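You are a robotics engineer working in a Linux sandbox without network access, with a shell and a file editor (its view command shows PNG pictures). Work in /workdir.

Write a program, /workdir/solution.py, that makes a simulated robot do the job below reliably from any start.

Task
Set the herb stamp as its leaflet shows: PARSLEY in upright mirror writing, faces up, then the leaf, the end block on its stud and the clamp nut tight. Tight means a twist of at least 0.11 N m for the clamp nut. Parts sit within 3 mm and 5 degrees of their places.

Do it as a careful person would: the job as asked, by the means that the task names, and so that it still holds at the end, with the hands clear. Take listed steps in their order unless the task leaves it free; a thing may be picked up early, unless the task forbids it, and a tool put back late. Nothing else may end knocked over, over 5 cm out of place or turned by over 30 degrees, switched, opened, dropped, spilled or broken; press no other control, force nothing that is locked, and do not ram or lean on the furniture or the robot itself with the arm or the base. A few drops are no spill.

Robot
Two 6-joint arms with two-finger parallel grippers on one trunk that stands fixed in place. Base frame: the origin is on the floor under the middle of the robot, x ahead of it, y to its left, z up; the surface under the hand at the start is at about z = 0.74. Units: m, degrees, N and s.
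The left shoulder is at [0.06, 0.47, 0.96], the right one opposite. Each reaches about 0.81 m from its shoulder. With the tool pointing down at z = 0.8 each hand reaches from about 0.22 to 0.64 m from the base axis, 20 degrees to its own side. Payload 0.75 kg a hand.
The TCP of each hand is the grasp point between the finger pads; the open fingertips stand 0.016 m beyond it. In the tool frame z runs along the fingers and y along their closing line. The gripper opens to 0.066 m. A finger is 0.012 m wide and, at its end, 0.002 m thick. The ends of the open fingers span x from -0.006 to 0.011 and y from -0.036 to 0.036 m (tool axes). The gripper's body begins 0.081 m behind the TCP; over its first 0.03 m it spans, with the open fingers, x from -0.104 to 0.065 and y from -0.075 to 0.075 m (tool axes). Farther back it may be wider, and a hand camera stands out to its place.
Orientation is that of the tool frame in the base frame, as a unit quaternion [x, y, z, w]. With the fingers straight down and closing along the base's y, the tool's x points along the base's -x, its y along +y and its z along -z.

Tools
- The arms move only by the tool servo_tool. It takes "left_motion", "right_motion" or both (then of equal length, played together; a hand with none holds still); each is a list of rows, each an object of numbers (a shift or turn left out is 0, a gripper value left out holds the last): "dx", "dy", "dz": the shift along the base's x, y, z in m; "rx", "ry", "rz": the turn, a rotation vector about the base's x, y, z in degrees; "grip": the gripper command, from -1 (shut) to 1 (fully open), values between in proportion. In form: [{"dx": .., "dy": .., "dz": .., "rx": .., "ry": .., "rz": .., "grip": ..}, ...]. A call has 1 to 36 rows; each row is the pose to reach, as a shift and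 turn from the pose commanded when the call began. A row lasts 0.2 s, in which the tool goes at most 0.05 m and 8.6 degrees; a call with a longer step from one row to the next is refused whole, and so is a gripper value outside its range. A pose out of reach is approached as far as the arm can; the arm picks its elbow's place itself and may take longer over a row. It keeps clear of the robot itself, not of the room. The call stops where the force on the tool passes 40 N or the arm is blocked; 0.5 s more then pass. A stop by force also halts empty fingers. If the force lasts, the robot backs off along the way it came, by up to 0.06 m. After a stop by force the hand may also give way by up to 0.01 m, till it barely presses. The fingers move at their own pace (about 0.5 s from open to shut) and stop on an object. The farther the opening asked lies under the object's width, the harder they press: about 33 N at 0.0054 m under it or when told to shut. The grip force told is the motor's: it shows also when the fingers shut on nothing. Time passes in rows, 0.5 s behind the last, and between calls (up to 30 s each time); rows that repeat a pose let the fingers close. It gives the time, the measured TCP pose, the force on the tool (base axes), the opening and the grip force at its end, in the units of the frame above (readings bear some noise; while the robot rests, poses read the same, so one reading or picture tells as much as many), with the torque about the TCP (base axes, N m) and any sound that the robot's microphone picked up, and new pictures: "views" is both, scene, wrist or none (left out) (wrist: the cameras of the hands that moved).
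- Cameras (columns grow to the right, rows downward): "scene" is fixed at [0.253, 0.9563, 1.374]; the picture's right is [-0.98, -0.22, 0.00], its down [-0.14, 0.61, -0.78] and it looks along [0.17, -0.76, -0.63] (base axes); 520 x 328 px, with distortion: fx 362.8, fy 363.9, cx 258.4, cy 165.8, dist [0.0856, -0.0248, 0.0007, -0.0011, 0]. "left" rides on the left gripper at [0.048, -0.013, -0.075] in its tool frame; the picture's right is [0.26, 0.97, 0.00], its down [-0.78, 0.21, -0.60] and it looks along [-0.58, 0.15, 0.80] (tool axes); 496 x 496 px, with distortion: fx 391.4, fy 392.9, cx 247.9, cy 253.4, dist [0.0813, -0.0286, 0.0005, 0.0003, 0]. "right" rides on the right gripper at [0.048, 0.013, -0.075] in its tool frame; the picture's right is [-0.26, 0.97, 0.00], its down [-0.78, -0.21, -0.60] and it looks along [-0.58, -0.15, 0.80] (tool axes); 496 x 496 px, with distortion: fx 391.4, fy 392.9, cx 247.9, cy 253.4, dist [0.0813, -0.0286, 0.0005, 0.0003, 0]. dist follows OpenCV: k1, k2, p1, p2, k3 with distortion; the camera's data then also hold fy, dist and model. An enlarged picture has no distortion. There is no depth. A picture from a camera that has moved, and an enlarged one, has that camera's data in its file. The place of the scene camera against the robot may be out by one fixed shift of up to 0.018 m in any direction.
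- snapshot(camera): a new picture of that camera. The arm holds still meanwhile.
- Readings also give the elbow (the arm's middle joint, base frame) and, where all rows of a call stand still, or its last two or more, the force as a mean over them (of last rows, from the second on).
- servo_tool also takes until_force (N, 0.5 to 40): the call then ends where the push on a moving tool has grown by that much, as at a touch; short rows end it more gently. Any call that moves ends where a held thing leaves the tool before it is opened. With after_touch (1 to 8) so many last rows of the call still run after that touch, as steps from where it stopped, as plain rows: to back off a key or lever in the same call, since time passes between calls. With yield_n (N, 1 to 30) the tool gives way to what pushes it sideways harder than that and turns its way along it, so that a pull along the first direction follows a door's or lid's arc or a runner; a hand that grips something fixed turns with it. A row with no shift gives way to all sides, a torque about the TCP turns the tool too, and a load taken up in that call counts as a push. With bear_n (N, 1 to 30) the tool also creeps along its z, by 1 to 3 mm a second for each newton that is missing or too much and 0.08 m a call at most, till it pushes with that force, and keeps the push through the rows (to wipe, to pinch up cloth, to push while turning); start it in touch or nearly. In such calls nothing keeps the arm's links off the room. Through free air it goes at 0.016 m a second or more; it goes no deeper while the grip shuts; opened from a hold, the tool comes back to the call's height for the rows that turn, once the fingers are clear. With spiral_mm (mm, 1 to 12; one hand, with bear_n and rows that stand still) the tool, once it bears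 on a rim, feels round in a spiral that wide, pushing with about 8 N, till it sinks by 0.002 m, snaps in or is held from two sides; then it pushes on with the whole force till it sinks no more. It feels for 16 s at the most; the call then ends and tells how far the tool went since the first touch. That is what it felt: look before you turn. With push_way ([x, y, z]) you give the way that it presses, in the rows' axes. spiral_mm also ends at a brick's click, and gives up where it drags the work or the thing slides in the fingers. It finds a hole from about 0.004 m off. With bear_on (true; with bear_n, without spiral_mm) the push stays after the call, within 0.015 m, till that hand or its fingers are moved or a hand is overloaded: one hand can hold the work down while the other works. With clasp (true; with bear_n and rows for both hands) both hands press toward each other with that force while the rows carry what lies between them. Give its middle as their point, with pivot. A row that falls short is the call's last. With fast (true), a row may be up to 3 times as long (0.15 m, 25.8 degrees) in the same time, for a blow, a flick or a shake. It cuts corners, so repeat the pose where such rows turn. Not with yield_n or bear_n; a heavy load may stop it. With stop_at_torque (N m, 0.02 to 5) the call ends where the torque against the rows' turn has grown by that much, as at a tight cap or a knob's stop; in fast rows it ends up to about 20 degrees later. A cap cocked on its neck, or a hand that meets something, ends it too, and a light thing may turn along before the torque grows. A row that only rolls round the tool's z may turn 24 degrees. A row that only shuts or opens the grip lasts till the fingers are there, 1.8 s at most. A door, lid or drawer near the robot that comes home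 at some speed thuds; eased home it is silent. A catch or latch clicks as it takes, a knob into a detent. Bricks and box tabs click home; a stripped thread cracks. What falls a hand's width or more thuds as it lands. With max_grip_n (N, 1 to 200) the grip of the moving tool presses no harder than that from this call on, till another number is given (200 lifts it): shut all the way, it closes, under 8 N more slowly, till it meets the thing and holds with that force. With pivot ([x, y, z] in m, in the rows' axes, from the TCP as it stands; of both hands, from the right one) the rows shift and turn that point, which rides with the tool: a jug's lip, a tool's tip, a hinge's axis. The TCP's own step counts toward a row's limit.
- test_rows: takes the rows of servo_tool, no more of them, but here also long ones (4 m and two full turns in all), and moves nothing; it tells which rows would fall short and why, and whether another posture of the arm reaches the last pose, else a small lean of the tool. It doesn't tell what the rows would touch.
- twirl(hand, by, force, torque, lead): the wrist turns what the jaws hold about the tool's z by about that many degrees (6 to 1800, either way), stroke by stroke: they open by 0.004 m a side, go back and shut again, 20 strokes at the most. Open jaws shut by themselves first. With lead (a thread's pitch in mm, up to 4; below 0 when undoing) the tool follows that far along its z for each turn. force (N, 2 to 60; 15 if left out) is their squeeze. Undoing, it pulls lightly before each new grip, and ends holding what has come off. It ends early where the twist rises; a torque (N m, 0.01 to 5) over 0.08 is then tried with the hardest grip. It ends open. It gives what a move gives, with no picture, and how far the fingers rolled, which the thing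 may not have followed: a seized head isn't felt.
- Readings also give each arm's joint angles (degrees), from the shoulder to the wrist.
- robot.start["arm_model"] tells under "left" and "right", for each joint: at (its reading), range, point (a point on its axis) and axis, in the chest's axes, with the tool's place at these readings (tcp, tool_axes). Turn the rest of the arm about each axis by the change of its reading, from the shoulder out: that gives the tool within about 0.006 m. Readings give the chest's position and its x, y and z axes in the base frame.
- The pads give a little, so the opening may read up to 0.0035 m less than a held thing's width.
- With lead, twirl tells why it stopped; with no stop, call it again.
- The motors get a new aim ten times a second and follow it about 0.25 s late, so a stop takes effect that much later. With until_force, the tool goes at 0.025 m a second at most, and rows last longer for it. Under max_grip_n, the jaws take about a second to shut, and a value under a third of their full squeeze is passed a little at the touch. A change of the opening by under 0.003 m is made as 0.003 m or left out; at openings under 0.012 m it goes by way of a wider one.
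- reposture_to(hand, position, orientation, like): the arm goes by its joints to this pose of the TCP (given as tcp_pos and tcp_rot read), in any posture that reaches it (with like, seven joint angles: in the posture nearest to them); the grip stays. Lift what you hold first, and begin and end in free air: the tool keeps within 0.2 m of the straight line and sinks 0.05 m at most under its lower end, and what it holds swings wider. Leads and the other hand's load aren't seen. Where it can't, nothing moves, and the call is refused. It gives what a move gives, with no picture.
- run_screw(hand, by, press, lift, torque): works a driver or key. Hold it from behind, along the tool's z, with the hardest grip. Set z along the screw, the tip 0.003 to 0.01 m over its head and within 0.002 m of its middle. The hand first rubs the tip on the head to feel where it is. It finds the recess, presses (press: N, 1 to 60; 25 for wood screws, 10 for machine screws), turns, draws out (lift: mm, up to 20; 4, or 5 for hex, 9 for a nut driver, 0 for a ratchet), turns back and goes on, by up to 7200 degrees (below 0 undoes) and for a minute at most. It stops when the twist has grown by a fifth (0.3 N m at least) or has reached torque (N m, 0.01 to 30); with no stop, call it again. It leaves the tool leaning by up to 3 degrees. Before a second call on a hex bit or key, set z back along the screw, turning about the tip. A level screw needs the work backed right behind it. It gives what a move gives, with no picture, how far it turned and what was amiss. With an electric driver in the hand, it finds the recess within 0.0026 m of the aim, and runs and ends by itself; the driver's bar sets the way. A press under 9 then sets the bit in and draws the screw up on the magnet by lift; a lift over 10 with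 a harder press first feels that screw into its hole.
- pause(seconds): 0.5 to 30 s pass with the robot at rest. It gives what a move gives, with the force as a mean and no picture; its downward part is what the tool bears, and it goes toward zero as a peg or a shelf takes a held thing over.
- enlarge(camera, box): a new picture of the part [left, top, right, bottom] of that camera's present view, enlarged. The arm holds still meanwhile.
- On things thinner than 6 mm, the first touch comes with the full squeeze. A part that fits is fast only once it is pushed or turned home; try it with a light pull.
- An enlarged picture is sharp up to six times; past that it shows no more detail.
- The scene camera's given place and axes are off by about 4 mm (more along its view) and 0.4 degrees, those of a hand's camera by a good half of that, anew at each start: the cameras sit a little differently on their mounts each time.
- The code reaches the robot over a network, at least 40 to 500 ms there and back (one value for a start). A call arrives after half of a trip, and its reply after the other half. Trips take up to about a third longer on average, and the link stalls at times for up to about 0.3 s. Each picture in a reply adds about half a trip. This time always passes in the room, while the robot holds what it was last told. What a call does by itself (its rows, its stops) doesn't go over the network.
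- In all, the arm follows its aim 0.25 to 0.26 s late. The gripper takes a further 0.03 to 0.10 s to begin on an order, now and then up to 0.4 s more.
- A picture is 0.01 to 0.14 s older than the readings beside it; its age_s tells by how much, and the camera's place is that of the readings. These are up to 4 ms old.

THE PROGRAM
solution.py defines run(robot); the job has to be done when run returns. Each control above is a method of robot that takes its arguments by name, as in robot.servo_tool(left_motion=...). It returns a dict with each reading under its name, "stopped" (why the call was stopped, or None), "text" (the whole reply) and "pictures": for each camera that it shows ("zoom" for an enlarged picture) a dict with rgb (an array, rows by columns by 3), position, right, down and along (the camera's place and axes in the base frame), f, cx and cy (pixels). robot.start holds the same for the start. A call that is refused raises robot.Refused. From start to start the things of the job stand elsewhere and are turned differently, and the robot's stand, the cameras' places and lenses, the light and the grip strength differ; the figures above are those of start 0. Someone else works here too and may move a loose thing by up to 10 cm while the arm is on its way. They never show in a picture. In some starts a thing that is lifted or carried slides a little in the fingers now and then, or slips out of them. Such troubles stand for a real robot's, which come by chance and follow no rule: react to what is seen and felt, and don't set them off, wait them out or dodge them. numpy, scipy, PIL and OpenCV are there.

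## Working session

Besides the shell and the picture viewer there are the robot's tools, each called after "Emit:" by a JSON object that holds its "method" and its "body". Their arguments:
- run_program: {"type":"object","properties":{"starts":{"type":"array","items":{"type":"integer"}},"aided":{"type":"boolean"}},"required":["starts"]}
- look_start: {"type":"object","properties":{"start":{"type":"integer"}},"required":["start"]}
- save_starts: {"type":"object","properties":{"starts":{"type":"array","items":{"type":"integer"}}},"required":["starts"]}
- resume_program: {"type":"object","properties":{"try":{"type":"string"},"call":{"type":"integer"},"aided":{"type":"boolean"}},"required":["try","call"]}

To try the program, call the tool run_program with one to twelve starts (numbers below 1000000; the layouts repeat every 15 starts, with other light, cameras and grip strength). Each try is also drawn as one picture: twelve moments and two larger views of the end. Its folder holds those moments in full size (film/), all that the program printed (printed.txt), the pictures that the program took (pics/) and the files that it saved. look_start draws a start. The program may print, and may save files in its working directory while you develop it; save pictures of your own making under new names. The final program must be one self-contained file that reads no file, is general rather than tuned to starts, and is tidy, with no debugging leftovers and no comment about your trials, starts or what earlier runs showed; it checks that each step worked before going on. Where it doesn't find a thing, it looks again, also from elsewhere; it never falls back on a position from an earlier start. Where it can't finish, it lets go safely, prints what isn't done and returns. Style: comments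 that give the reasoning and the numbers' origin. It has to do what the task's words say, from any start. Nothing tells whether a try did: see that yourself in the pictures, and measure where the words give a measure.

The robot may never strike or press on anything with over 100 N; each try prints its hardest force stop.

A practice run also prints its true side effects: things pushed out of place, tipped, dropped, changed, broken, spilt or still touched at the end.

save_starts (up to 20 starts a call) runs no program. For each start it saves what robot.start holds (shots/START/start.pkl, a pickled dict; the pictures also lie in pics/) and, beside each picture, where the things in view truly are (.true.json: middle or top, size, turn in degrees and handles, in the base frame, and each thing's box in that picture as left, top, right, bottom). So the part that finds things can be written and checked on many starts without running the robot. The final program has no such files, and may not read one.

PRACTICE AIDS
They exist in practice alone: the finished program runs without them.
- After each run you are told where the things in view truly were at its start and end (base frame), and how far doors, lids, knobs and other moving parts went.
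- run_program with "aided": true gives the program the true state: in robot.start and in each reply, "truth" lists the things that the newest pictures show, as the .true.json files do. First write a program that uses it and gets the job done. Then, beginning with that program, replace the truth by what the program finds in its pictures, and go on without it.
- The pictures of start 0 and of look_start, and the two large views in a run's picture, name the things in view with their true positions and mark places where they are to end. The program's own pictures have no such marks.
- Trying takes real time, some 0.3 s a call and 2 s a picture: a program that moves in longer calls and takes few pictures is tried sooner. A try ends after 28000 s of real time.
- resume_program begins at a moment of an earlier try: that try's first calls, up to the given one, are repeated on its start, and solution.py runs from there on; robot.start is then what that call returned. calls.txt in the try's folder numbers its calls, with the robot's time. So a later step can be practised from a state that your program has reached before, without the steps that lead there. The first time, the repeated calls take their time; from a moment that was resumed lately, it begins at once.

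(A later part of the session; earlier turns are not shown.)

```bash
cd /workdir; cat src/40_shapes* src/45_find*
```

```text
# ---------------------------------------------------------------------------------------------
# The shapes, measured in enlarged pictures. Each has its origin in the middle of its underside
# and the axes that it has in the finished stamp: x from the stud toward the P, y the letters' up.
# ---------------------------------------------------------------------------------------------

# Outlines of the raised faces as seen from above, in tenths of a millimetre; "|" begins a hole.
# T, F, V and B belong on the letter board and are here so that they aren't taken for others.
GLYPHS = {
    "P": "-51,71 -62,58 -68,39 -67,15 -59,-3 -46,-15 -24,-25 33,-25 33,-83 68,-83 68,83 -16,83 "
         "-39,78 | -31,40 -24,50 -9,55 33,55 33,3 -9,2 -16,4 -26,11 -31,18 -33,31",
    "A": "-18,84 -72,-84 -41,-84 -28,-40 28,-40 41,-84 72,-84 18,84 | 0,52 20,-14 -20,-14",
    "R": "71,83 -23,83 -45,75 -57,64 -62,53 -65,42 -65,29 -62,15 -56,4 -46,-7 -31,-13 -72,-83 "
         "-35,-83 1,-20 38,-20 38,-83 71,-83 | -29,44 -19,53 -9,55 38,55 38,8 -14,9 -22,12 -30,23",
    "S": "-41,78 -57,64 -63,55 -65,41 -33,37 -29,47 -23,53 -8,58 7,58 18,55 26,49 29,42 28,34 "
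         "25,28 16,22 -40,8 -54,1 -63,-9 -70,-23 -69,-45 -65,-58 -54,-70 -41,-77 -20,-83 17,-83 "
         "31,-80 49,-72 58,-65 65,-55 70,-39 37,-33 32,-45 25,-52 12,-57 -11,-57 -20,-56 -30,-51 "
         "-35,-45 -37,-37 -35,-28 -23,-17 31,-5 45,2 55,11 61,23 63,44 58,60 49,70 38,77 20,83 "
         "-15,84",
    "L": "62,83 26,83 26,-55 -62,-55 -62,-83 62,-83",
    "E": "-62,83 -62,55 32,55 32,14 -55,14 -55,-13 32,-13 32,-56 -68,-56 -68,-83 68,-83 68,83",
    "Y": "-72,83 -17,-14 -17,-83 17,-83 17,-14 72,83 37,83 0,13 -37,83",
    "leaf": "0,98 -22,82 -39,62 -51,37 -55,10 -51,-14 -43,-34 -29,-54 -8,-72 -8,-96 8,-96 8,-72 "
            "29,-54 43,-34 51,-14 55,10 51,37 39,62 22,82",
    "T": "-71,83 -71,55 -18,55 -18,-83 18,-83 18,55 71,55 71,83",
    "F": "-61,83 -61,55 26,55 26,5 -59,5 -59,-22 26,-22 26,-83 61,-83 61,83",
    "V": "-72,83 -16,-83 16,-83 72,83 38,83 0,-46 -38,83",
    "B": "71,83 -21,82 -41,77 -56,66 -62,50 -62,28 -52,12 -36,5 -54,-2 -67,-14 -72,-27 -71,-49 "
         "-66,-61 -58,-69 -46,-77 -19,-83 71,-83 | -36,-25 -27,-14 -12,-10 37,-11 37,-56 -18,-56 "
         "-30,-50 -36,-42 | -27,45 -18,53 -8,56 37,56 37,17 -13,17 -21,21 -27,29",
}


class Block:
    """A wooden block with a raised red face. With no name it is the bare block."""
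    stuff, symmetry, step, crease_trust = "wood", 180, 1.0, 0.3
    body, relief, rounding = 27.25, 2.5, 0.6
    low, high = np.array([-8.5, -11.0, 0.0]), np.array([8.5, 11.0, 29.75])

    def __init__(self, name=None):
        self.name = name
        self.face = np.zeros((240, 240), np.float32)
        if name is None:
            return
        rings = [np.array([p.split(",") for p in ring.split()], int)
                 for ring in GLYPHS[name].split("|")]
        cv2.fillPoly(self.face, [ring + 120 for ring in rings], 1.0)
        self.sides = []
        for number, ring in enumerate(rings):
            sign = np.sign(cv2.contourArea(ring.astype(np.float32), True)) * (-1 if number else 1)
            ring = np.c_[ring / 10, np.zeros(len(ring))]
            self.sides += [(a, b, sign * np.cross(unit(b - a), EZ))
                           for a, b in zip(ring, np.roll(ring, -1, 0))]
        self.outlines = {}

    def raised(self, xy):
        return sample(self.face, xy * 10 + 120)

    def behind_face(self, points, eye):
        way = (eye - points) / np.maximum(eye[2] - points[:, 2:], 1.0)
        rise = self.body + self.relief * np.linspace(0.2, 1, 5)[:, None, None] - points[:, 2:]
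        return (self.raised((points + way * rise)[..., :2]) > 0.5).any(0)

    def edges(self, eye, step):
        box = box_edges(self.low, (*self.high[:2], self.body), eye, step, self.rounding, 1.5)
        if self.name is None or eye[2] < self.body + self.relief:
            return box
        key = round(step, 1)
        if key not in self.outlines:
            self.outlines[key] = np.vstack([line_edge(*side, GLYPH, key) for side in self.sides])
        # Red meets wood at the top of a flank that faces away, and at the foot of one that shows.
        outline = self.outlines[key].copy()
        shows = ((eye - outline[:, :3]) * outline[:, 6:9]).sum(1) > 0
        outline[:, 2] = np.where(shows, self.body, self.body + self.relief)
        way = (eye - outline[:, :3]) / (eye[2] - outline[:, 2:3])
        beyond = outline[:, :3] + 0.5 * outline[:, 6:9] + way * (self.body - outline[:, 2:3])
        outline = outline[~self.behind_face(beyond, eye)]
        return np.vstack([box[~self.behind_face(box[:, :3], eye)], outline])


class EndBlock:
    name, stuff, symmetry, step, crease_trust = "end block", "steel", 180, 1.5, 0.5
    rounding, hole_x, hole = 0.8, -12.0, 4.75
    low, high = np.array([-26.0, -11.0, 0.0]), np.array([26.0, 11.0, 16.0])

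    def edges(self, eye, step):
        found = [box_edges(self.low, self.high, eye, step, self.rounding, 1.5)]
        for z, seen in ((0, eye[2] < -20), (self.high[2], eye[2] > self.high[2] + 20)):
            if seen:
                found.append(circle_edge(np.array([self.hole_x, 0, z]), self.hole, HOLE, step / 2))
        return np.vstack(found)


class Nut:
    stuff, symmetry, step, crease_trust = "brass", 1, 1.2, 0.5

    def __init__(self, name, radius, height, hole):
        self.name, self.radius, self.height, self.hole, self.bevel = name, radius, height, hole, 0.4
        self.low, self.high = np.array([-radius, -radius, 0]), np.array([radius, radius, height])

    def edges(self, eye, step):
        return np.vstack([cylinder_edges(0, self.radius, 0, self.height, self.bevel, eye, step),
                          circle_edge(EZ * self.height, self.hole, RIM, step)])


class Holder:
    name, stuff, symmetry, step, crease_trust = "holder", "brass", 180, 2.0, 0.7
    half_length, half_width, rim, floor = 103.0, 19.0, 16.0, 8.0
    channel_x0, channel_x1, channel_half = -97.3, 93.0, 11.4
    stud_x, stud_radius, stud_top = -83.0, 4.0, 35.0
    low, high = np.array([-103.0, -19.0, 0.0]), np.array([103.0, 19.0, 16.0])

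    def edges(self, eye, step):
        size = np.array([self.half_length, self.half_width, self.rim])
        outer = box_edges(size * (-1, -1, 0), size, eye, step, trim=4.0)
        found = [outer[np.abs(outer[:, 5]) < 0.5]]
        ring = np.array([[self.channel_x0, -self.channel_half, 0], [self.channel_x1, -self.channel_half, 0],
                         [self.channel_x1, self.channel_half, 0], [self.channel_x0, self.channel_half, 0]])
        for a, b in zip(ring, np.roll(ring, -1, 0)):
            inward = np.cross(EZ, unit(b - a))
            # Only a wall that faces the eye makes edges: rim and floor have the same sheen.
            if (eye - a) @ inward > 0.04 * np.linalg.norm(eye - (a + b) / 2):
                found += [line_edge(a + EZ * z, b + EZ * z, inward, CREASE, step)
                          for z in (self.rim, self.floor)]
        found = np.vstack(found)
        found[np.abs(found[:, 4]) > 0.5, 9] = END
        reach = np.array([self.stud_radius, self.stud_radius, 0])
        foot = np.array([self.stud_x, 0, self.floor])
        found = found[~behind_box(found[:, :3], eye, foot - reach, foot + reach + EZ * (self.stud_top - self.floor))]
        stud = cylinder_edges(self.stud_x, self.stud_radius, self.floor, self.stud_top - 1, 0.5, eye, step / 2)
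        stud[:, 9] = STUD
        return np.vstack([found, stud[stud[:, 2] > self.floor + 1]])


BLOCKS = {name: Block(name) for name in GLYPHS}
BARE_BLOCK, END_BLOCK, HOLDER = Block(), EndBlock(), Holder()
# The clay extruder's thumb nuts look alike but are larger.
NUT, THUMB_NUT = Nut("clamp nut", 13.0, 12.0, 5.2), Nut("thumb nut", 14.0, 15.0, 5.0)


# ---------------------------------------------------------------------------------------------
# Finding things in pictures
# ---------------------------------------------------------------------------------------------

class Grid:
    """A level raster over the table: columns run along x, rows along y."""

    def __init__(self, low, high, scale):
        self.low, self.scale = np.array(low[:2], float), scale
        self.xy = np.dstack(np.meshgrid(*(np.arange(a, b + 1e-6, 1 / scale)
                                          for a, b in zip(low[:2], high[:2]))))

    def points(self, z):
        return np.dstack([self.xy, np.full(self.xy.shape[:2], z)])

    def cells(self, points):
        return (np.asarray(points)[..., :2] - self.low) * self.scale

    def lay(self, view, image, z):
        """The view's image, laid on the level z."""
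        shrink = view.scale_at(self.points(z).mean((0, 1))) / self.scale
        return sample(blur(image, 0.4 * shrink) if shrink > 1.5 else image, view.project(self.points(z)))


def around(point, radius, scale):
    return Grid(np.asarray(point[:2]) - radius, np.asarray(point[:2]) + radius, scale)


def paint(image, cells, value):
    cv2.fillConvexPoly(image, cv2.convexHull(np.round(cells).astype(np.int32)), float(value))


def correlation(a, b):
    a, b = a - a.mean(), b - b.mean()
    return float(a @ b / (np.linalg.norm(a) * np.linalg.norm(b) + 1e-6))


def face_likeness(view, block, pose):
    """How well the red in the picture matches the block's glyph, from -1 to 1."""
    spots = Grid((-8, -10.5), (8, 10.5), 3.0).points(block.body)
    red = block.behind_face(spots.reshape(-1, 3), apply(inverse(pose), view.eye))
    red = np.maximum(red.reshape(spots.shape[:2]), block.raised(spots[..., :2]))
    red = blur(red, 3.0 * max(1.0 / view.scale_at(pose[:3, 3]), 0.2))
    shown = view.shows(apply(pose, spots))
    if shown.mean() < 0.6:
        return 0.0
    return correlation(red[shown], sample(view.map("r-g"), view.project(apply(pose, spots)))[shown])


class FaceReader:
    """Tells which glyph a red patch is, by trying each in every turn."""
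    scale, radius, play = 1.5, 14, 2

    def __init__(self):
        self.tries = list(itertools.product(BLOCKS.values(), range(0, 360, 10)))
        spots = around((0, 0), self.radius, self.scale).xy
        turned = [spots @ turn(EZ * yaw)[:2, :2] for _, yaw in self.tries]
        self.glyphs = np.array([blur(block.raised(xy), 0.8) for (block, _), xy in zip(self.tries, turned)])
        self.tops = np.array([(np.abs(xy) < (8.5, 11.5)).all(2).ravel() for xy in turned], np.float32)

    def guesses(self, view, point):
        """The likeliest blocks and poses, for a glyph whose flanks' middle is about at point."""
        grid = around(point, self.radius + self.play, self.scale)
        windows = np.lib.stride_tricks.sliding_window_view(
            grid.lay(view, view.map("r-g"), point[2]), self.glyphs.shape[1:])
        flat = windows.reshape(-1, self.tops.shape[1])
        # Seen aslant, the red flanks widen the strokes.
        slant = (view.eye - point)[1::-1] / (view.eye[2] - point[2]) * Block.relief / 2 * self.scale
        glyphs = np.max([np.roll(self.glyphs, np.round(k * slant).astype(int), (1, 2))
                         for k in (-1, 0, 1)], 0).reshape(len(self.tries), -1)
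        area = self.tops.sum(1, keepdims=True)
        glyphs = unit(self.tops * (glyphs - (glyphs * self.tops).sum(1, keepdims=True) / area))
        spread = self.tops @ flat.T ** 2 - (self.tops @ flat.T) ** 2 / area
        scores = glyphs @ flat.T / np.sqrt(np.maximum(spread, 0) + 0.1)
        taken = []
        for k in np.argsort(-scores.max(1)):
            block, yaw = self.tries[k]
            if scores[k].max() < max(0.5, scores.max() - 0.12) or len(taken) == 3:
                return
            if not any(block is b and abs(wrap(yaw - y)) < 45 for b, y in taken):
                taken.append((block, yaw))
                row, column = np.unravel_index(scores[k].argmax(), windows.shape[:2])
                x, y = point[:2] + np.array([column, row]) / self.scale - self.play
                yield block, frame(turn(EZ * yaw), (x, y, point[2] - Block.body - Block.relief / 2))

    def standing_blocks(self, view):
        """Fits of the blocks that stand face up in the view."""
        found = []
        for pixels in blobs(view.map("red") * view.clear > 0.35):
            point = view.on_level(pixels.mean(0), TABLE + 30)
            size = np.ptp(view.on_level(pixels, TABLE + 30), axis=0)[:2]
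            if not 9 < size.max() < 34 or view.eye[2] - point[2] < 0.5 * np.linalg.norm(view.eye - point):
                continue
            # The middle of a glyph's convex hull is close to the middle of its block.
            hull = cv2.moments(cv2.convexHull(pixels.astype(np.float32)))
            if hull["m00"] < 20:
                continue
            point = view.on_level(np.array([hull["m10"], hull["m01"]]) / hull["m00"], TABLE + 30)
            fits = []
            for block, pose in self.guesses(view, point):
                patch = view.patch(point - 12 * EZ, 34, np.clip(1.5 * view.scale_at(point), 2, 4))
                fits.append(fit_shape(patch, block, pose, (10, 10, 8, 3, 3, 10), reach=4.0))
                fits[-1].merit = face_likeness(view, block, fits[-1].pose)
            found += sorted(fits, key=lambda fit: -fit.merit)[:1]
        return found


def edge_field(rgb):
    """The picture's edges, as cosine and sine of twice their direction, at most 1 strong."""
    colour = np.log(blur(rgb, 0.8) + 20) @ CHANNELS
    dx, dy = (cv2.Sobel(colour, -1, *d) / 4 for d in ((1, 0), (0, 1)))
    field = np.dstack([(dx * dx - dy * dy).sum(2), (2 * dx * dy).sum(2)])
    return field / ((dx * dx + dy * dy).sum(2, keepdims=True) + 0.07 ** 2)


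def shown_on(view, grid, z):
    """Where the view shows the level z, and steeply enough to be of use."""
    way = unit(view.eye - grid.points(z))
    return cv2.erode(grid.lay(view, view.clear, z), disc(2)) * ramp(way[..., 2], 0.45, 0.6)


def search(view, shape, rest, near, radius, count, taken=()):
    """The poses (rest, turned and shifted) near a point where the view best shows the top face."""
    edges = shape.edges(apply(inverse(rest), 1e4 * EZ), 0.5)
    points, outward = apply(rest, edges[:, :3]), edges[:, 6:9] @ rest[:3, :3].T
    z = np.median(points[:, 2])
    level = (np.abs(points[:, 2] - z) < 1) & (edges[:, 9] != HOLE)
    points, outward = points[level] * (1, 1, 0), outward[level]
    reach = np.linalg.norm(points, axis=1).max()
    rough = around(near, radius + reach + 8, 0.2)
    shown = rough.xy[shown_on(view, rough, z) > 0.3]
    if len(shown) < 20:
        return []
    grid = Grid(shown.min(0) - 15, shown.max(0) + 15, 0.7 if reach < 50 else 0.4)
    # The top has its outline's edges, is of the right stuff, and is plain within.
    field = edge_field(grid.lay(view, view.rgb, z))
    fill = 0.4 * (grid.lay(view, view.map(shape.stuff), z) - 1) - 0.4 * np.linalg.norm(field, axis=2)
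    maps = cv2.split(np.dstack([field, fill + 0.15]) * shown_on(view, grid, z)[..., None])
    half, scores = int(reach * grid.scale) + 2, []
    yaws = np.arange(0, shape.symmetry, np.degrees(2.5 / grid.scale / reach))
    for yaw in yaws:
        cells = np.round((points @ turn(EZ * yaw).T)[:, :2] * grid.scale).astype(np.int32) + half
        angle = 2 * (np.arctan2(outward[:, 1], outward[:, 0]) + np.radians(yaw))
        cosine, sine, inside = np.zeros((3, 2 * half + 1, 2 * half + 1), np.float32)
        np.add.at(cosine, (cells[:, 1], cells[:, 0]), np.cos(angle) / len(cells))
        np.add.at(sine, (cells[:, 1], cells[:, 0]), np.sin(angle) / len(cells))
        paint(inside, cells, 1)
        inside = cv2.erode(inside, disc(2))
        scores.append(sum(cv2.filter2D(image, -1, kernel, borderType=cv2.BORDER_CONSTANT)
                          for image, kernel in zip(maps, (cosine, sine, inside / inside.sum()))))
    best, turns, found = np.max(scores, 0), np.argmax(scores, 0), []
    best[np.linalg.norm(grid.xy - near[:2], axis=2) > radius] = 0
    for point in taken:
        best[np.linalg.norm(grid.xy - point[:2], axis=2) < 18] = 0
    while len(found) < count and best.max() > 0.2:
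        cell = np.unravel_index(best.argmax(), best.shape)
        found.append(frame(turn(EZ * yaws[turns[cell]]), (*grid.xy[cell], 0)) @ rest)
        best[np.linalg.norm(grid.xy - grid.xy[cell], axis=2) < 6] = 0
    return found


def resting(shape, up, level=TABLE):
    """The shape's pose over the origin when its direction up points upward."""
    R = turn(swing(up, EZ) if up[2] > -0.5 else 180 * EX)
    box = corners(shape.low, shape.high) @ R.T
    return frame(R, (*-box.mean(0)[:2], level - box[:, 2].min()))


def middle_of(shape, pose):
    return apply(pose, (shape.low + shape.high) / 2)


def close_up(view, shape, pose, margin=15):
    """The part of the view round the shape, enlarged so that its edges are a few pixels wide."""
    middle = middle_of(shape, pose)
    if shape is HOLDER:
        return view
    return view.patch(middle, np.linalg.norm(shape.high - shape.low) / 2 + margin,
                      np.clip(1.5 * view.scale_at(middle), 1.5, 4.5))


def track(view, shape, pose, slack, radius, screens=()):
    """The best fit of a shape that may have shifted by up to radius from that pose."""
    patch, middle = close_up(view, shape, pose, radius + 8), middle_of(shape, pose)
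    edges, _ = seen_edges(patch, shape, pose, 1.5 * shape.step, screens)
    starts = [pose]
    if len(edges) >= 12:
        points, _, normal = edges_in_picture(patch, pose, edges)
        twice = np.c_[normal[:, 0] ** 2 - normal[:, 1] ** 2, 2 * normal.prod(1)]
        field = blur(edge_field(patch.rgb) * patch.clear[..., None], 1.5)
        across = turn(swing(view.pose[:3, 2], middle - view.eye)) @ view.pose[:3, :2]
        shifts = around((0, 0), radius, 1.6).xy.reshape(-1, 2) @ across.T
        scores = (sample(field, patch.project(points + shifts[:, None])) * twice).sum((1, 2))
        for _ in range(3):
            best = shifts[scores.argmax()]
            scores[np.linalg.norm(shifts - best, axis=1) < 2.5] = -np.inf
            starts.append(shift(*best) @ pose)
    fits = [fit_shape(patch, shape, start, slack, pose, screens=screens) for start in starts]
    return max(fits, key=lambda fit: (fit.borne_out, fit.support * min(fit.seen, 0.5 + 0.2 * fit.seen)))
```

```bash
cd /workdir; cat src/50_arm* src/60_hand* src/65_calibrate*
```

```text
# ---------------------------------------------------------------------------------------------
# The arms
# ---------------------------------------------------------------------------------------------

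DOWN = np.diag([-1.0, 1.0, -1.0])
# Link lengths and joint ranges from robot.start["arm_model"]. The joints are: base, shoulder,
# elbow, forearm roll, wrist pitch and tool roll, the three rolls signed alike for both arms.
ELBOW, FOREARM, HAND = np.array([59.55, 0.0, 300.0]), 300.0, 199.8
UPPER_ARM = np.linalg.norm(ELBOW)
STRAIGHT = turn(EY * 90)
JOINT_LOW = np.array([-172, -100, 22, -110, 6, -172])
JOINT_HIGH = np.array([172, 71, 170, 110, 124, 172])
FULL_OPENING = 66.0


def tool(position, yaw, lean=(0, 0, 0)):
    """Fingers down with the camera looking toward yaw, then leant by that rotation vector."""
    return frame(turn(lean) @ turn(EZ * yaw) @ DOWN, position)


def backed(T, distance):
    return T @ shift(z=-distance)


def yaw_of(T):
    upright = turn(swing(T[:3, 2], -EZ)) @ T[:3, :3]
    return heading(-upright[:, 0])


class Arm:
    """One arm. It moves by its joints, as each has its own dead band to be made up for."""

    def __init__(self, robot, side):
        self.robot, self.side = robot, side
        model = robot.start["arm_model"][side]
        self.shoulder = 1000 * (np.array(robot.start["chest position"]) + model["point"][1])
        self.signs = np.array([model["axis"][0][2], 1, 1, model["axis"][0][2], 1, model["axis"][0][2]])
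        # A joint comes to rest short of its command by sag + friction when it has gone up, and
        # by sag - friction when it has gone down. Both are learnt from move to move.
        self.lags = np.array([[0, 0.33], [-0.5, 0.68], [-0.3, 0.45], [0, 0.12], [-0.3, 0.12], [0, 0.3]])
        self.doubt = np.tile(np.diag([0.3 ** 2, 0.08 ** 2]), (6, 1, 1))
        # What has to be added to the joints' readings to give their true angles.
        self.offsets = np.zeros(6)
        self.read(robot.start)
        self.forget_command()

    def forward(self, q):
        R = turn(EZ * q[0]) @ turn(EY * q[1])
        p = self.shoulder + R @ ELBOW
        R = R @ turn(EY * (q[2] - 90))
        p = p + R[:, 0] * FOREARM
        R = R @ turn(EX * q[3]) @ turn(EY * q[4]) @ turn(EX * q[5])
        return frame(R @ STRAIGHT, p + R[:, 0] * HAND)

    def backward(self, T):
        """The joint angles for that pose, or None beyond the arm's length."""
        wrist = T[:3, 3] - HAND * T[:3, 2] - self.shoulder
        out, far = np.hypot(*wrist[:2]), np.linalg.norm(wrist)
        if not 50 < far < UPPER_ARM + FOREARM:
            return None
        rise = np.arctan2(wrist[2], out) + np.arccos(
            (UPPER_ARM ** 2 + far ** 2 - FOREARM ** 2) / (2 * UPPER_ARM * far))
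        shoulder = np.degrees(np.arctan2(ELBOW[2], ELBOW[0]) - rise)
        pitch = heading((out - UPPER_ARM * np.cos(rise), UPPER_ARM * np.sin(rise) - wrist[2]))
        hand = (turn(EZ * heading(wrist)) @ turn(EY * pitch)).T @ T[:3, :3] @ STRAIGHT.T
        return np.array([heading(wrist), shoulder, pitch + 90 - shoulder,
                         heading((-hand[2, 0], hand[1, 0])),
                         heading((hand[0, 0], np.hypot(hand[0, 1], hand[0, 2]))),
                         heading((hand[0, 2], hand[0, 1]))])

    def spare(self, T):
        """How many degrees the tightest joint has left at that pose; below 0 out of reach."""
        q = self.backward(T)
        if q is None:
            return -99.0
        return float(np.minimum(q - self.offsets - JOINT_LOW, JOINT_HIGH - q + self.offsets).min())

    def bearing(self, point):
        return heading(point[:2] - self.shoulder[:2])

    def read(self, reply):
        """The angles read to 0.1 degree only; the TCP's place, read to 0.1 mm, refines them."""
        q = np.delete(reply[self.side + "_joint angles"], 2) * self.signs
        here = self.forward(q)[:3, 3]
        slope = np.stack([self.forward(q + 0.01 * e)[:3, 3] - here for e in np.eye(6)], 1) * 100
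        miss = 1000 * np.array(reply[self.side + "_tcp_pos"]) - here
        self.joints = q + slope.T @ np.linalg.solve(slope @ slope.T + 9 * np.eye(3), miss)
        self.pose = self.forward(self.joints + self.offsets)
        self.opening = 1000 * reply[self.side + "_gripper_width"]
        self.twist = reply[self.side + "_torque"][2]
        self.reply = reply

    def call(self, control, **arguments):
        try:
            self.read(control(**arguments))
        except self.robot.Refused as refusal:
            raise Trouble(str(refusal)) from refusal

    def forget_command(self):
        """The robot has set its command itself: after a stop, to where the arm is."""
        self.command, self.aim, self.sure = self.forward(self.joints), self.pose, False

    def renew_command(self):
        """Rows go on from the last command, but this call takes a pose in the base frame.
        It needs free air."""
        T = self.forward(self.joints + self.lags[:, 0])
        self.call(self.robot.reposture_to, hand=self.side, position=(T[:3, 3] / 1000).tolist(),
                  orientation=Rotation.from_matrix(T[:3, :3]).as_quat().tolist(),
                  like=list(self.reply[self.side + "_joint angles"]))
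        self.command, self.aim, self.sure = T, self.pose, True

    def route(self, start, end, pace):
        """Poses about pace apart. They swing round the shoulder, so they stay within reach."""
        ends = []
        for T in (start, end):
            out = T[:3, 3] - self.shoulder
            back = turn(-EZ * heading(out))
            roll = self.backward(T)[5]
            ends.append(np.r_[heading(out), np.hypot(*out[:2]), T[2, 3],
                              wrap(yaw_of(T) - heading(out) + roll) - roll,
                              back @ swing(-EZ, T[:3, 2])])
        change = ends[1] - ends[0]
        length = np.linalg.norm([np.radians(change[0]) * max(e[1] for e in ends), *change[1:3]])
        angle = abs(change[0] + change[3]) + np.linalg.norm(change[4:]) + 0.5 * abs(change[0])
        count = int(max(length / pace, angle / min(7.0, pace), 1) + 0.999)
        # The last step is split, as the soft arm overshoots when it is stopped abruptly.
        for k in [*range(1, count), *([count - 0.4, count - 0.1] if length > 12 else []), count]:
            bearing, out, z, yaw, *lean = ends[0] + change * k / count
            about = turn(EZ * bearing)
            place = self.shoulder * (1, 1, 0) + about @ (out, 0, z)
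            yield tool(place, bearing + yaw, about @ lean)

    def passable(self, *poses):
        """Whether the route through the poses stays within reach and needs no wrist flip."""
        if min(self.spare(T) for T in poses) < -4:
            return False
        route = [poses[0]] + [T for a, b in zip(poses, poses[1:]) for T in self.route(a, b, 40)]
        if min(self.spare(T) for T in route[1:]) < min(0.5, self.spare(poses[0])):
            return False
        return np.abs(np.diff([self.backward(T) for T in route], axis=0)).max() < 35

    def move(self, *targets, pace=30.0, opening=None, touching=False, **options):
        """Goes through the targets. While touching, it goes on from its last aim, which may lie
        inside what it touches, and learns nothing from where it ends."""
        start, before = (self.aim if touching else self.pose), self.joints
        last, way, commands = self.backward(start), np.zeros(6), []
        for target in targets:
            for T in self.route(start, target, pace):
                q = self.backward(T)
                way = np.where(np.abs(q - last) > 0.04, np.sign(q - last), way)
                last = np.where(np.abs(q - last) > 0.04, q, last)
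                resting = q - self.offsets + self.lags[:, 0]
                commands.append(resting + way * self.lags[:, 1])
            start = target
        pushed = commands[-1]
        # Taking the push off again stops the joints from creeping on.
        commands += [pushed] * 2 + [pushed if touching else resting]
        self.aim = start
        stopped = self.send([self.forward(c) for c in commands], opening, **options)
        # A miss of over a centimetre is no dead band: the robot has changed its command.
        self.sure &= touching or np.linalg.norm(self.pose[:3, 3] - start[:3, 3]) < 12
        if self.sure and not touching:
            self.learn(pushed - self.joints, self.joints - before, way)
        return stopped

    def learn(self, lag, went, way):
        """One Kalman step for each joint that was driven to the edge of its dead band."""
        self.doubt[:, 0, 0] += np.minimum(0.015 * np.abs(went).max(), 0.25) ** 2 + 0.01 ** 2
        self.doubt[:, 1, 1] += 0.01 ** 2
        for j in np.flatnonzero(way):
            row = np.array([1.0, way[j]])
            gain = self.doubt[j] @ row / (row @ self.doubt[j] @ row + 0.12 ** 2)
            self.lags[j] += gain * np.clip(lag[j] - row @ self.lags[j], -1, 1)
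            self.doubt[j] -= np.outer(gain, row @ self.doubt[j])
        self.lags[:, 1] = np.clip(self.lags[:, 1], 0.03, 1.2)

    def send(self, poses, opening=None, views="none", **options):
        """Commands the poses, a row each, and returns why the robot stopped, if it did."""
        steps, last = [], self.command
        for T in poses:
            # A row may go 50 mm and 8.6 degrees at most.
            spin = rotvec_of(T[:3, :3] @ last[:3, :3].T)
            count = int(max(np.linalg.norm(T[:3, 3] - last[:3, 3]) / 48, np.linalg.norm(spin) / 8.3)) + 1
            steps += [frame(turn(spin * k / count) @ last[:3, :3],
                            last[:3, 3] + (T[:3, 3] - last[:3, 3]) * k / count)
                      for k in range(1, count + 1)]
            last = T
        while steps:
            # Twenty rows keep a call's whole turn below 180 degrees.
            part, steps = steps[:20], steps[20:]
            rows = [dict(zip(("dx", "dy", "dz", "rx", "ry", "rz"), map(float, np.r_[
                (T[:3, 3] - self.command[:3, 3]) / 1000, rotvec_of(T[:3, :3] @ self.command[:3, :3].T)])))
                for T in part]
            if opening is not None:
                rows[0]["grip"] = 2 * opening / FULL_OPENING - 1
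            self.call(self.robot.servo_tool, **{self.side + "_motion": rows},
                      views="none" if steps else views, **options)
            self.command = part[-1]
            if self.reply["stopped"]:
                self.forget_command()
                return self.reply["stopped"]
        return None

    def roll(self, to, sink=0.0, **options):
        """Turns the last joint alone to that angle; the others stay where their friction holds them."""
        angle = to - self.backward(self.command)[5]
        shares = np.linspace(0, 1, int(abs(angle) / 8) + 2)[1:]
        stopped = self.send([self.command @ frame(turn(EZ * angle * share), EZ * sink * share)
                             for share in (*shares, 1, 1)], **options)
        self.aim = self.pose
        return stopped

    def grip(self, opening, **options):
        self.send([self.command] * 3, opening, **options)


# ---------------------------------------------------------------------------------------------
# The hand and its camera
# ---------------------------------------------------------------------------------------------

# A finger's outline in the tool's axes, measured in the hand's pictures, y from its inner face:
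# the corners of its tip, and the directions of the two edges that run back from there.
TIP_NEAR, TIP_FAR = np.array([9.1, 0.1, 16.5]), np.array([-0.7, 0.0, 16.2])
TIP_OUTER = TIP_NEAR + (0, 1.6, 0)
BACK_NEAR, BACK_FAR = np.array([0.21, 0.40, -1.0]), np.array([-0.35, 0.10, -1.0])
# The underside of a carried thing clears the blocks on the board and in the holder (38 mm).
CARRY = TABLE + 52
# At this height the hand passes over everything on the table, and sees a good part of it.
HIGH = TABLE + 240
# From this far back along the tool, a thing shows whole between the open fingers.
HOVER = 55.0


def on_both_fingers(points, opening):
    return [(np.asarray(points, float) + (0, opening / 2, 0)) * (1, side, 1) for side in (1, -1)]


class OpenFingers:
    step, crease_trust = 1.0, 1.0

    def edges(self, eye, step):
        one = np.vstack([line_edge(TIP_NEAR - EX, TIP_FAR + EX, -EY, RIM, 0.7),
                         line_edge(TIP_OUTER + 3 * BACK_NEAR, TIP_OUTER + 18 * BACK_NEAR, EX, RIM, 1),
                         line_edge(TIP_FAR + 2 * BACK_FAR, TIP_FAR + 30 * BACK_FAR, -EY, RIM, 2)])
        one[:, 1] += FULL_OPENING / 2
        return np.vstack([one, one * (1, -1, 1, 1, -1, 1, 1, -1, 1, 1)])


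class Hand(Arm):
    """An arm with its camera."""

    def __init__(self, robot, side):
        super().__init__(robot, side)
        camera = robot.start["pictures"][side]
        axes = np.array([camera["right"], camera["down"], camera["along"]]).T
        self.mount = inverse(self.pose) @ frame(Rotation.from_matrix(axes).as_matrix(),
                                                1000 * np.array(camera["position"]))
        self.f, self.centre, self.size = camera["f"], (camera["cx"], camera["cy"]), camera["rgb"].shape[1::-1]
        lens = [np.array([[self.f, 0, camera["cx"]], [0, fy, camera["cy"]], [0, 0, 1]])
                for fy in (camera.get("fy", self.f), self.f)]
        self.straighten = cv2.initUndistortRectifyMap(
            lens[0], np.array(camera.get("dist", np.zeros(5))), None, lens[1], self.size, cv2.CV_32FC1)
        self.inside = cv2.erode(cv2.remap(np.ones(self.size[::-1], np.float32), *self.straighten,
                                          cv2.INTER_NEAREST), disc(2), borderValue=0)
        self.gains = np.ones(3, np.float32)
        # The thing in the fingers, its pose in the tool's axes, and the grasp that it was taken in.
        self.held, self.hold, self.grasp = None, None, None
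        # By how much the pads give, and how often the hand has been stopped on its way.
        self.give, self.bumps = 1.0, 0

    @property
    def empty(self):
        """Whether the shut fingers hold nothing: the thinnest part is 12 mm thick."""
        return self.opening < 8

    def shut(self):
        self.grip(0)

    def go(self, *targets, **options):
        if not self.passable(self.pose, *targets):
            raise Trouble("a pose is out of reach")
        if stopped := self.move(*targets, **options):
            self.bumps += not self.empty
            raise Trouble(stopped)

    def close_in(self, target, tolerance):
        """Corrects the pose a few times, till it is within the tolerances along the tool's axes."""
        for tries in range(6):
            miss = inverse(self.pose) @ target
            excess = (np.abs(miss[:3, 3]) - tolerance).max()
            if excess < 0 and angle_between(miss[:3, 2], EZ) < 1.5:
                return
            # The joints' friction alone leaves a few millimetres, and less with each try.
            if excess > 9 - 1.3 * tries and tries > 1:
                raise Trouble("something is in the hand's way")
            if tries < 5:
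                self.go(target)

    def back_off(self, opening):
        """Opens and draws back along the fingers or, where the arm is too short for that, upward."""
        self.grip(opening)
        inward = 0.4 * HOVER * unit(self.shoulder - self.pose[:3, 3])
        ways = [(backed(self.pose, 20), backed(self.pose, HOVER)),
                (shift(z=20) @ self.pose, shift(z=HOVER) @ self.pose),
                (shift(*inward + HOVER * EZ) @ self.pose,)]
        self.go(*next((way for way in ways if self.passable(self.pose, *way)), ways[0]), pace=15)

    def raised(self, T):
        """The pose, lifted till a held thing or the empty fingertips pass over all that lies about."""
        if self.held:
            lack = CARRY - apply(T @ self.hold, self.held.corners)[:, 2].min()
        else:
            lack = CARRY + 15 - apply(T, TIP_FAR)[2]
        return shift(z=max(lack, 0)) @ T

    def tucked(self, T):
        """The pose high up and close in, in line with T, from which the arm gets anywhere."""
        bearing, roll = self.bearing(T[:3, 3]), np.clip(self.backward(T)[5], -160, 160)
        return tool(self.shoulder * (1, 1, 0) + turn(EZ * bearing) @ (360, 0, HIGH), bearing - roll)

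    def travel(self, target, opening=None):
        """Goes to the target from free air. It stays low only between two low poses, which lie
        among the job's flat parts: the clay extruder beside them is tall."""
        if self.spare(target) < 0.5:
            raise Trouble("a pose is out of reach")
        for _ in range(2):
            if not self.sure:
                self.renew_command()
            high = [int(T[2, 3] > HIGH - 40) for T in (self.pose, target)]
            start, end = self.raised(self.pose), self.raised(target)
            tucked = [self.tucked(self.pose), self.tucked(target)]
            ways = [[start, end]] * (high[0] == high[1] and not self.bumps) + [
                [start, *tucked[high[0]:2 - high[1]], end], [start, *tucked, end], tucked]
            ways = [[T for T in way if min(np.linalg.norm(T - U) for U in (self.pose, target)) > 3] + [target]
                    for way in ways]
            way = next((way for way in ways if self.passable(self.pose, *way)), None)
            if way is None:
                raise Trouble("there is no way to a pose")
            self.go(*way, opening=opening)
            if self.sure:
                return

    def clear_of_fingers(self, opening, margin=2):
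        """Which pixels show the room."""
        hidden, lens = np.zeros(self.size[::-1], np.uint8), View(None, self.f, self.centre, self.mount, None)
        outline = [TIP_NEAR, TIP_FAR, TIP_OUTER, TIP_OUTER + 75 * BACK_NEAR, TIP_FAR + 75 * BACK_FAR,
                   TIP_FAR + 75 * BACK_FAR + (20, 25, 0)]
        for finger in on_both_fingers(outline, opening):
            cv2.fillConvexPoly(hidden, cv2.convexHull(np.round(lens.project(finger)).astype(np.int32)), 1)
        return self.inside * (1 - cv2.dilate(hidden, disc(margin)))

    def shoot(self):
        """A picture without distortion, with the joints' readings and the opening at the time."""
        self.send([self.command], views="wrist")
        rgb = self.reply["pictures"][self.side]["rgb"].astype(np.float32)
        return np.clip(cv2.remap(rgb, *self.straighten, cv2.INTER_CUBIC), 0, 255), self.joints, self.opening

    def develop(self, shot):
        rgb, joints, opening = shot
        view = View(rgb * self.gains, self.f, self.centre,
                    self.forward(joints + self.offsets) @ self.mount, self.clear_of_fingers(opening))
        view.hand, view.joints = self, joints
        return view

    def look(self):
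        return self.develop(self.shoot())

    def calibrate_camera(self, shots):
        """Takes the white balance from the grey table and the camera's seat from the open fingers.

        In the mean of several pictures the room blurs away and the fingers stay sharp."""
        mean = np.mean([shot[0] for shot in shots], axis=0)
        table = np.median(mean[:self.size[1] // 2][self.clear_of_fingers(FULL_OPENING, 20)[:self.size[1] // 2] > 0], axis=0)
        self.gains = (table.mean() / table).astype(np.float32)
        view, fingers = View(mean, self.f, self.centre, self.mount, self.inside), OpenFingers()
        light = blur(np.log(mean.mean(2) + 10), 2.0)

        def contrast(pose):
            _, uv, normal = edges_in_picture(view, pose, edges)
            return np.tanh(2 * (sample(light, uv + 3 * normal) - sample(light, uv - 3 * normal))).sum()

        # The seat differs by a few millimetres from the one that is told.
        edges, span = fingers.edges(None, None), np.arange(-9, 9.1, 1.0)
        tries = (frame(None, self.mount[:3, :3] @ d) for d in itertools.product(span, span, span[::3]))
        fit = fit_shape(view, fingers, max(tries, key=contrast), (5, 5, 5, 0.2, 0.2, 0.2), reach=6.0)
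        self.mount = inverse(fit.pose) @ self.mount
        return fit.support > 0.5


class Calibration:
    """Finds what the joints' readings are off by, from blocks that were seen from several places.

    A block that has not moved must come out at one place, at its known height, in every view."""
    # The task gives 2 to 6 degrees for the hand; most of that is in the wrist's soft joints.
    spread = np.array([1.2, 1.0, 1.0, 3.0, 3.0, 1.5])

    def __init__(self, hands):
        self.hands, self.sightings, self.places = hands, [], {}

    def add(self, view, fit, landmark):
        top = apply(fit.pose, EZ * Block.body)
        self.sightings.append((view.hand, view.joints, apply(inverse(view.pose), top), landmark))

    def solve(self):
        landmarks = list(dict.fromkeys(sighting[3] for sighting in self.sightings))
        size = 12 + 3 * len(landmarks)
        for width in (30.0, 10.0, 4.0, 3.0, 3.0):
            places, slopes, sharpness = [], [], []
            for hand, joints, seen, _ in self.sightings:
                q = joints + hand.offsets
                camera = hand.forward(q) @ hand.mount
                places.append(apply(camera, seen))
                slopes.append(np.stack([apply(hand.forward(q + 0.01 * e) @ hand.mount, seen) - places[-1]
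                                        for e in np.eye(6)], 1) * 100)
                # A block's direction is known far better than its distance.
                way, far = unit(places[-1] - camera[:3, 3]), np.linalg.norm(seen)
                along = np.outer(way, way)
                sharpness.append((np.eye(3) - along) / (0.6 + 0.002 * far) + along / (0.6 + 0.02 * far))
            middles = {mark: np.median([p for p, s in zip(places, self.sightings) if s[3] == mark], axis=0)
                       for mark in landmarks} if width == 30.0 else middles
            normal, pull = np.zeros((size, size)), np.zeros(size)

            def count(rows, miss):
                weight = 1 / (1 + miss @ miss / width ** 2)
                normal[...] += weight * rows.T @ rows
                pull[...] -= weight * rows.T @ miss

            for (hand, _, _, mark), place, slope, sharp in zip(self.sightings, places, slopes, sharpness):
                rows, h, m = np.zeros((3, size)), 6 * self.hands.index(hand), 12 + 3 * landmarks.index(mark)
                rows[:, h:h + 6], rows[:, m:m + 3] = slope, -np.eye(3)
                count(sharp @ rows, sharp @ (place - middles[mark]))
            for k, mark in enumerate(landmarks):
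                level, doubt = mark.level
                count(np.eye(size)[None, 14 + 3 * k] / doubt, (middles[mark][2:] - level - Block.body) / doubt)
            prior = np.r_[1 / self.spread ** 2, 1 / self.spread ** 2, np.full(size - 12, 1e-6)]
            pull[:12] -= prior[:12] * np.r_[self.hands[0].offsets, self.hands[1].offsets]
            covariance = np.linalg.inv(normal + np.diag(prior))
            step = covariance @ pull
            for k, hand in enumerate(self.hands):
                hand.offsets = hand.offsets + step[6 * k:6 * k + 6]
                hand.offset_doubt = covariance[6 * k:6 * k + 6, 6 * k:6 * k + 6]
            middles = {mark: middles[mark] + step[12 + 3 * k:15 + 3 * k] for k, mark in enumerate(landmarks)}
        self.places = middles
```

```bash
cd /workdir; cat src/70_bench*
```

```text
# ---------------------------------------------------------------------------------------------
# What lies where on the table
# ---------------------------------------------------------------------------------------------

class Thing:
    """A thing and where it was last seen. level is the height that it stands on, and its doubt."""

    def __init__(self, shape, level=(TABLE, 0.5)):
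        self.shape, self.name, self.level, self.pose = shape, shape.name, level, None
        self.corners, self.seat = corners(shape.low, shape.high), None
        # A fallen block's glyph can't be read, so it is followed as a bare block.
        self.model, self.lost, self.in_place = shape, True, False

    def seen_at(self, fit):
        self.model, self.lost = fit.shape, False
        self.pose = shift(*fit.pose[:3, 3]) if isinstance(fit.shape, Nut) else settled(fit.shape, fit.pose)

    @property
    def upright(self):
        return self.pose[2, 2] > 0.9

    @property
    def middle(self):
        return middle_of(self.shape, self.pose)

    def box(self, margin=0.0):
        return apply(self.pose, corners(self.shape.low - margin, self.shape.high + margin))


class Floor:
    """Where the table is bare but for the known things: it is grey and has no sharp edges."""
    grid = Grid((200, -620), (880, 740), 0.5)

    def __init__(self, views, things):
        votes, voters = 0, 1e-6
        for view in views:
            hidden = np.zeros(self.grid.xy.shape[:2], np.float32)
            for thing in things:
                if view.shows(thing.box()).any():
                    paint(hidden, self.grid.cells(view.on_level(view.project(thing.box(7)), TABLE)), 1)
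            light = view.map("light")
            marked = np.abs(blur(light, 1.0) - blur(light, 3.0)) > 0.035
            marked |= np.abs(view.map("r-g")) + np.abs(view.map("g-b")) > 0.3
            marked = cv2.dilate((marked * cv2.erode(view.clear, disc(8))).astype(np.float32), disc(4))
            bare = (self.grid.lay(view, marked, TABLE) < 0.2) | (hidden > 0)
            weight = cv2.erode(shown_on(view, self.grid, TABLE), disc(4)) * (1 - 0.99 * hidden)
            votes, voters = votes + weight * bare, voters + weight
        # Smooth patches within a thing's outline are cut off from the table by that outline.
        bare = cv2.morphologyEx((votes / voters > 0.4).astype(np.uint8), cv2.MORPH_OPEN, disc(3))
        self.bare = np.zeros_like(bare)
        self.bare[tuple(max(blobs(bare), key=len).T[::-1])] = 1
        # Specks are streaks in the table's surface, or shadows.
        for pixels in blobs(1 - self.bare):
            if len(pixels) < 450 * self.grid.scale ** 2:
                self.bare[tuple(pixels.T[::-1])] = 1

    def heights(self, things):
        """How high each cell is built over. The board is the highest of the unnamed low things."""
        heights = (1 - self.bare.astype(np.float32)) * 14
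        for thing in sorted(things, key=lambda thing: thing.box()[:, 2].max()):
            paint(heights, self.grid.cells(thing.box()), thing.box()[:, 2].max() - TABLE)
        return heights

    def room(self, things):
        """How far each cell is from anything on the table."""
        free = (self.heights(things) == 0).astype(np.uint8)
        return cv2.distanceTransform(free, cv2.DIST_L2, 5) / self.grid.scale


def settled(shape, pose):
    """The pose, set level about its middle if the thing rests on a face, as it mostly does."""
    axis = np.argmax(np.abs(pose[2, :3]))
    tilt = swing(pose[:3, axis] * np.sign(pose[2, axis]), EZ)
    if np.linalg.norm(tilt) > 10:
        return pose
    middle = middle_of(shape, pose)
    return frame(turn(tilt), middle) @ shift(*-middle) @ pose


def colour_merit(view, shape, pose):
    """Whether the shape covers the right stuff. A fallen block must also have no glyph on top,
    and stand out from what it lies on, as the letter board's pockets are of its size and colour."""
    box = apply(pose, corners(shape.low + 3, shape.high - 3))
    shares = np.array(list(itertools.product((0.05, 1), repeat=4)))
    top = view.project(shares @ box[np.argsort(box[:, 2])[4:]] / shares.sum(1, keepdims=True) + 3 * EZ)
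    stuff = view.map(shape.stuff)
    merit = ramp(sample(stuff, np.vstack([top, view.project(box)])).mean(), 0.15, 0.4)
    if shape is not BARE_BLOCK:
        return merit
    ring = view.project(apply(pose, corners(shape.low - 4, shape.high + 4)))
    ring = cv2.convexHull(ring.astype(np.float32))[:, 0]
    lighter = np.median(sample(view.map("light"), top)) - np.median(sample(view.map("light"), ring))
    stands_out = max(ramp(sample(stuff, ring).mean(), 0.8, 0.5), ramp(lighter, 0.1, 0.3))
    return merit * stands_out * ramp(sample(view.map("red"), top).mean(), 0.2, 0.08)


def with_face_at_red_end(view, pose):
    """Of a lying block's two ends, the face is at the one that shows red, else at the hidden one."""
    def redness(pose):
        relief = Grid((-6, -8), (6, 8), 1.0).points(Block.body + Block.relief - 0.5).reshape(-1, 3)
        hidden = behind_box(relief, apply(inverse(pose), view.eye), Block.low, (*Block.high[:2], Block.body))
        return (sample(view.map("red"), view.project(apply(pose, relief[~hidden]))) - 0.1).sum()

    up = pose[2, :3]
    return max(pose, pose @ shift(z=Block.body / 2) @ frame(turn(180 * up)) @ shift(z=-Block.body / 2), key=redness)


def right_way_round(view, fit, screens=(), margin=0.0):
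    """The holder, the end block, the leaf and the S look much the same when turned end for end.
    The fit is turned so if the evidence for that is greater by the margin."""
    if fit.shape.name not in ("holder", "end block", "leaf", "S"):
        return fit
    other = fit_shape(close_up(view, fit.shape, fit.pose), fit.shape, fit.pose @ frame(turn(180 * EZ)),
                      (2, 2, 2, 1, 1, 2), reach=3.0, screens=screens)
    gain = sum(other.evidence[k] - fit.evidence[k] for k in (GLYPH, HOLE, STUD))
    if isinstance(fit.shape, Block):
        gain += 5 * (face_likeness(view, fit.shape, other.pose) - face_likeness(view, fit.shape, fit.pose))
    return other if gain > margin else fit


class Bench:
    """The things of the job, the look-alikes near them, and how to tell each in a view."""
    # The blocks on the letter board stand in pockets, about 8 mm above the table.
    in_pockets = ("T", "F", "V", "B")
    good_merit = 0.68

    def __init__(self):
        self.reader = FaceReader()
        self.blocks = {name: Thing(block, (TABLE + 8, 4.0) if name in self.in_pockets else (TABLE, 0.5))
                       for name, block in BLOCKS.items()}
        self.holder, self.end_block, self.nut = Thing(HOLDER), Thing(END_BLOCK), Thing(NUT)
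        self.parts = [self.blocks[name] for name in (*"PARSLEY", "leaf")] + [self.end_block, self.nut]
        self.thumb_nuts, self.floor = [], None
        # Where each part belongs, in the holder's axes. The blocks close up from the far end.
        for k, block in enumerate(self.parts[:8]):
            block.seat = shift(HOLDER.channel_x1 - (2 * k + 1) * Block.high[0], 0, HOLDER.floor)
        self.end_block.seat = shift(HOLDER.stud_x - END_BLOCK.hole_x, 0, HOLDER.floor)
        self.nut.seat = shift(HOLDER.stud_x, 0, HOLDER.floor + END_BLOCK.high[2])

    def known(self, *but):
        things = [*self.blocks.values(), self.holder, self.end_block, self.nut, *self.thumb_nuts]
        return [thing for thing in things if thing.pose is not None and thing not in but]

    def standing(self, view):
        if view.blocks is None:
            view.blocks = [fit for fit in self.reader.standing_blocks(view) if fit.merit > 0.88]
        return view.blocks

    def sightings(self, view, thing, near, radius, fallen):
        """Fits of what may be the thing within radius of near, each with a merit from 0 to 1."""
        shape, ups = thing.shape, [EZ]
        taken = [other.middle for other in self.thumb_nuts]
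        if isinstance(shape, Block) and not fallen:
            return [fit for fit in self.standing(view) if fit.shape is shape]
        if shape is HOLDER and self.parts[0].in_place:
            return self.filled_holders(view)
        if isinstance(shape, Block):
            taken += [middle_of(fit.shape, fit.pose) for fit in self.standing(view)]
            taken += [other.middle for other in self.known(thing, self.holder) if not other.lost]
            shape, ups = BARE_BLOCK, [EX, EY, -EZ]
        elif fallen:
            ups = [EY] if shape is END_BLOCK else []
        found = [self.examine(view, shape, pose) for up in ups
                 for pose in search(view, shape, resting(shape, up), near, radius, 5, taken)]
        return [fit for fit in found if fit.merit > self.good_merit]

    def filled_holders(self, view):
        """A holder with blocks in it no longer looks like one, but they tell where it is."""
        found = []
        for fit in self.standing(view):
            block = self.blocks[fit.shape.name]
            if block.in_place:
                pose = settled(HOLDER, fit.pose @ inverse(block.seat))
                found.append(track(view, HOLDER, pose, (6, 6, 3, 1, 1, 4), 8, self.screens(self.holder, pose)))
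                found[-1].merit = found[-1].support * ramp(found[-1].seen, 0.1, 0.3)
        return found

    def examine(self, view, shape, pose):
        """Fits a shape that the search has proposed, and judges it."""
        patch, far = close_up(view, shape, pose), np.linalg.norm(pose[:3, 3] - view.eye)
        slack = (0.1 * far,) * 3 + (2, 2, 10)
        fit = fit_shape(patch, shape, pose, slack, reach=5.0 + 2.0 * (far < 200))
        if fit.support > 0.4:
            fit = right_way_round(view, fit)
        # A thing of another size comes out at a wrong height, by a share of its distance.
        fit.raised = (middle_of(shape, fit.pose) - middle_of(shape, pose))[2] / far
        fit.merit = (fit.support * colour_merit(patch, shape, fit.pose) * ramp(fit.seen, 0.3, 0.55)
                     * ramp(fit.raised, 0.25, 0.12) * ramp(fit.raised, -0.09, -0.05))
        if shape is BARE_BLOCK and abs(pose[2, 2]) < 0.5:
            fit.pose = with_face_at_red_end(patch, fit.pose)
        return fit

    def find(self, thing, views, near, radius, postures=(False, True)):
        """Sets the thing's pose from the best sighting in the views, and tells if there was one."""
        for fallen in postures:
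            groups = []
            for view in views:
                for fit in self.sightings(view, thing, near, radius, fallen):
                    fit.view = view
                    group = next((g for g in groups if flat_distance(g[0].pose[:3, 3], fit.pose[:3, 3]) < 28), None)
                    groups.append([fit]) if group is None else group.append(fit)
            groups = [(self.weigh(thing, group), group) for group in groups]
            weight, group = max(groups, key=lambda pair: pair[0], default=(0, None))
            if weight > self.good_merit:
                self.note(thing, max(group, key=lambda fit: fit.merit * (1 + fit.seen)))
                return True
        return False

    def weigh(self, thing, group):
        weight = max(fit.merit for fit in group) + 0.03 * (len({fit.view for fit in group}) - 1)
        if thing is self.nut:
            # The thumb nuts are wider and taller, so they seem 3 to 9 % nearer than they are.
            weight -= 0.2 * ramp(np.median([fit.raised for fit in group]), 0.02, 0.08)
        return weight

    def note(self, thing, fit):
        thing.seen_at(fit)
        for part in self.parts:
            if part.in_place:
                part.pose = self.holder.pose @ part.seat

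    def screens(self, thing, holder_pose=None):
        """The parts in the holder, which may hide some of it and of each other."""
        if thing is not self.holder and not thing.in_place:
            return []
        pose = self.holder.pose if holder_pose is None else holder_pose
        return [(part.shape, pose @ part.seat) for part in self.parts if part.in_place and part is not thing]

    def follow(self, view, thing, radius, screens=()):
        """Brings the pose of a thing up to date that is expected within radius of where it was."""
        screens = [*screens, *self.screens(thing)]
        fit = track(view, thing.model, thing.pose, (radius, radius, radius / 2, 1, 1, radius / 2), radius, screens)
        if fit.support > 0.5 and not (thing is self.holder and self.parts[0].in_place):
            fit = right_way_round(view, fit, screens, 0.15)
        if fit.borne_out:
            self.note(thing, fit)
            return True
        return self.find(thing, [view], thing.middle, 120)

    def sits(self, view, part):
        """Whether the view shows the part in its place. The task allows 3 mm; the channel itself
        keeps a part's turn within 4 degrees. The nut can be off only by its height."""
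        seat = self.holder.pose @ part.seat
        slack = (0.5, 0.5, 3, 0.5, 0.5, 0.5) if part is self.nut else (3, 3, 0.3, 0.5, 0.5, 3)
        fit = track(view, part.shape, seat, slack, 3, self.screens(part))
        error = inverse(seat) @ fit.pose
        return fit.borne_out and np.linalg.norm(error[:3, 3]) < 2.3 and abs(heading(error[:3, 0])) < 6

    def on_stud(self, nut):
        place = apply(inverse(self.holder.pose), nut.pose[:3, 3])
        return flat_distance(place, nut.seat[:3, 3]) < 8 and HOLDER.rim < place[2] < HOLDER.stud_top + 1

    def stray(self, due):
        """A part, other than the one that is due, that lies in the holder or so close to it that
        the fingers would meet it. Those that were set last come out first."""
        for part in self.parts[::-1]:
            spots = apply(inverse(self.holder.pose), np.vstack([part.box(), part.middle]))
            if part is not due and not part.in_place and (np.abs(spots[:, :2]) < HOLDER.high[:2] + 8).all(1).any():
                return part
        return None

    def note_thumb_nut(self, pose):
        self.thumb_nuts.append(Thing(THUMB_NUT))
        self.thumb_nuts[-1].seen_at(Fit(THUMB_NUT, shift(*pose[:2, 3], TABLE)))
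```

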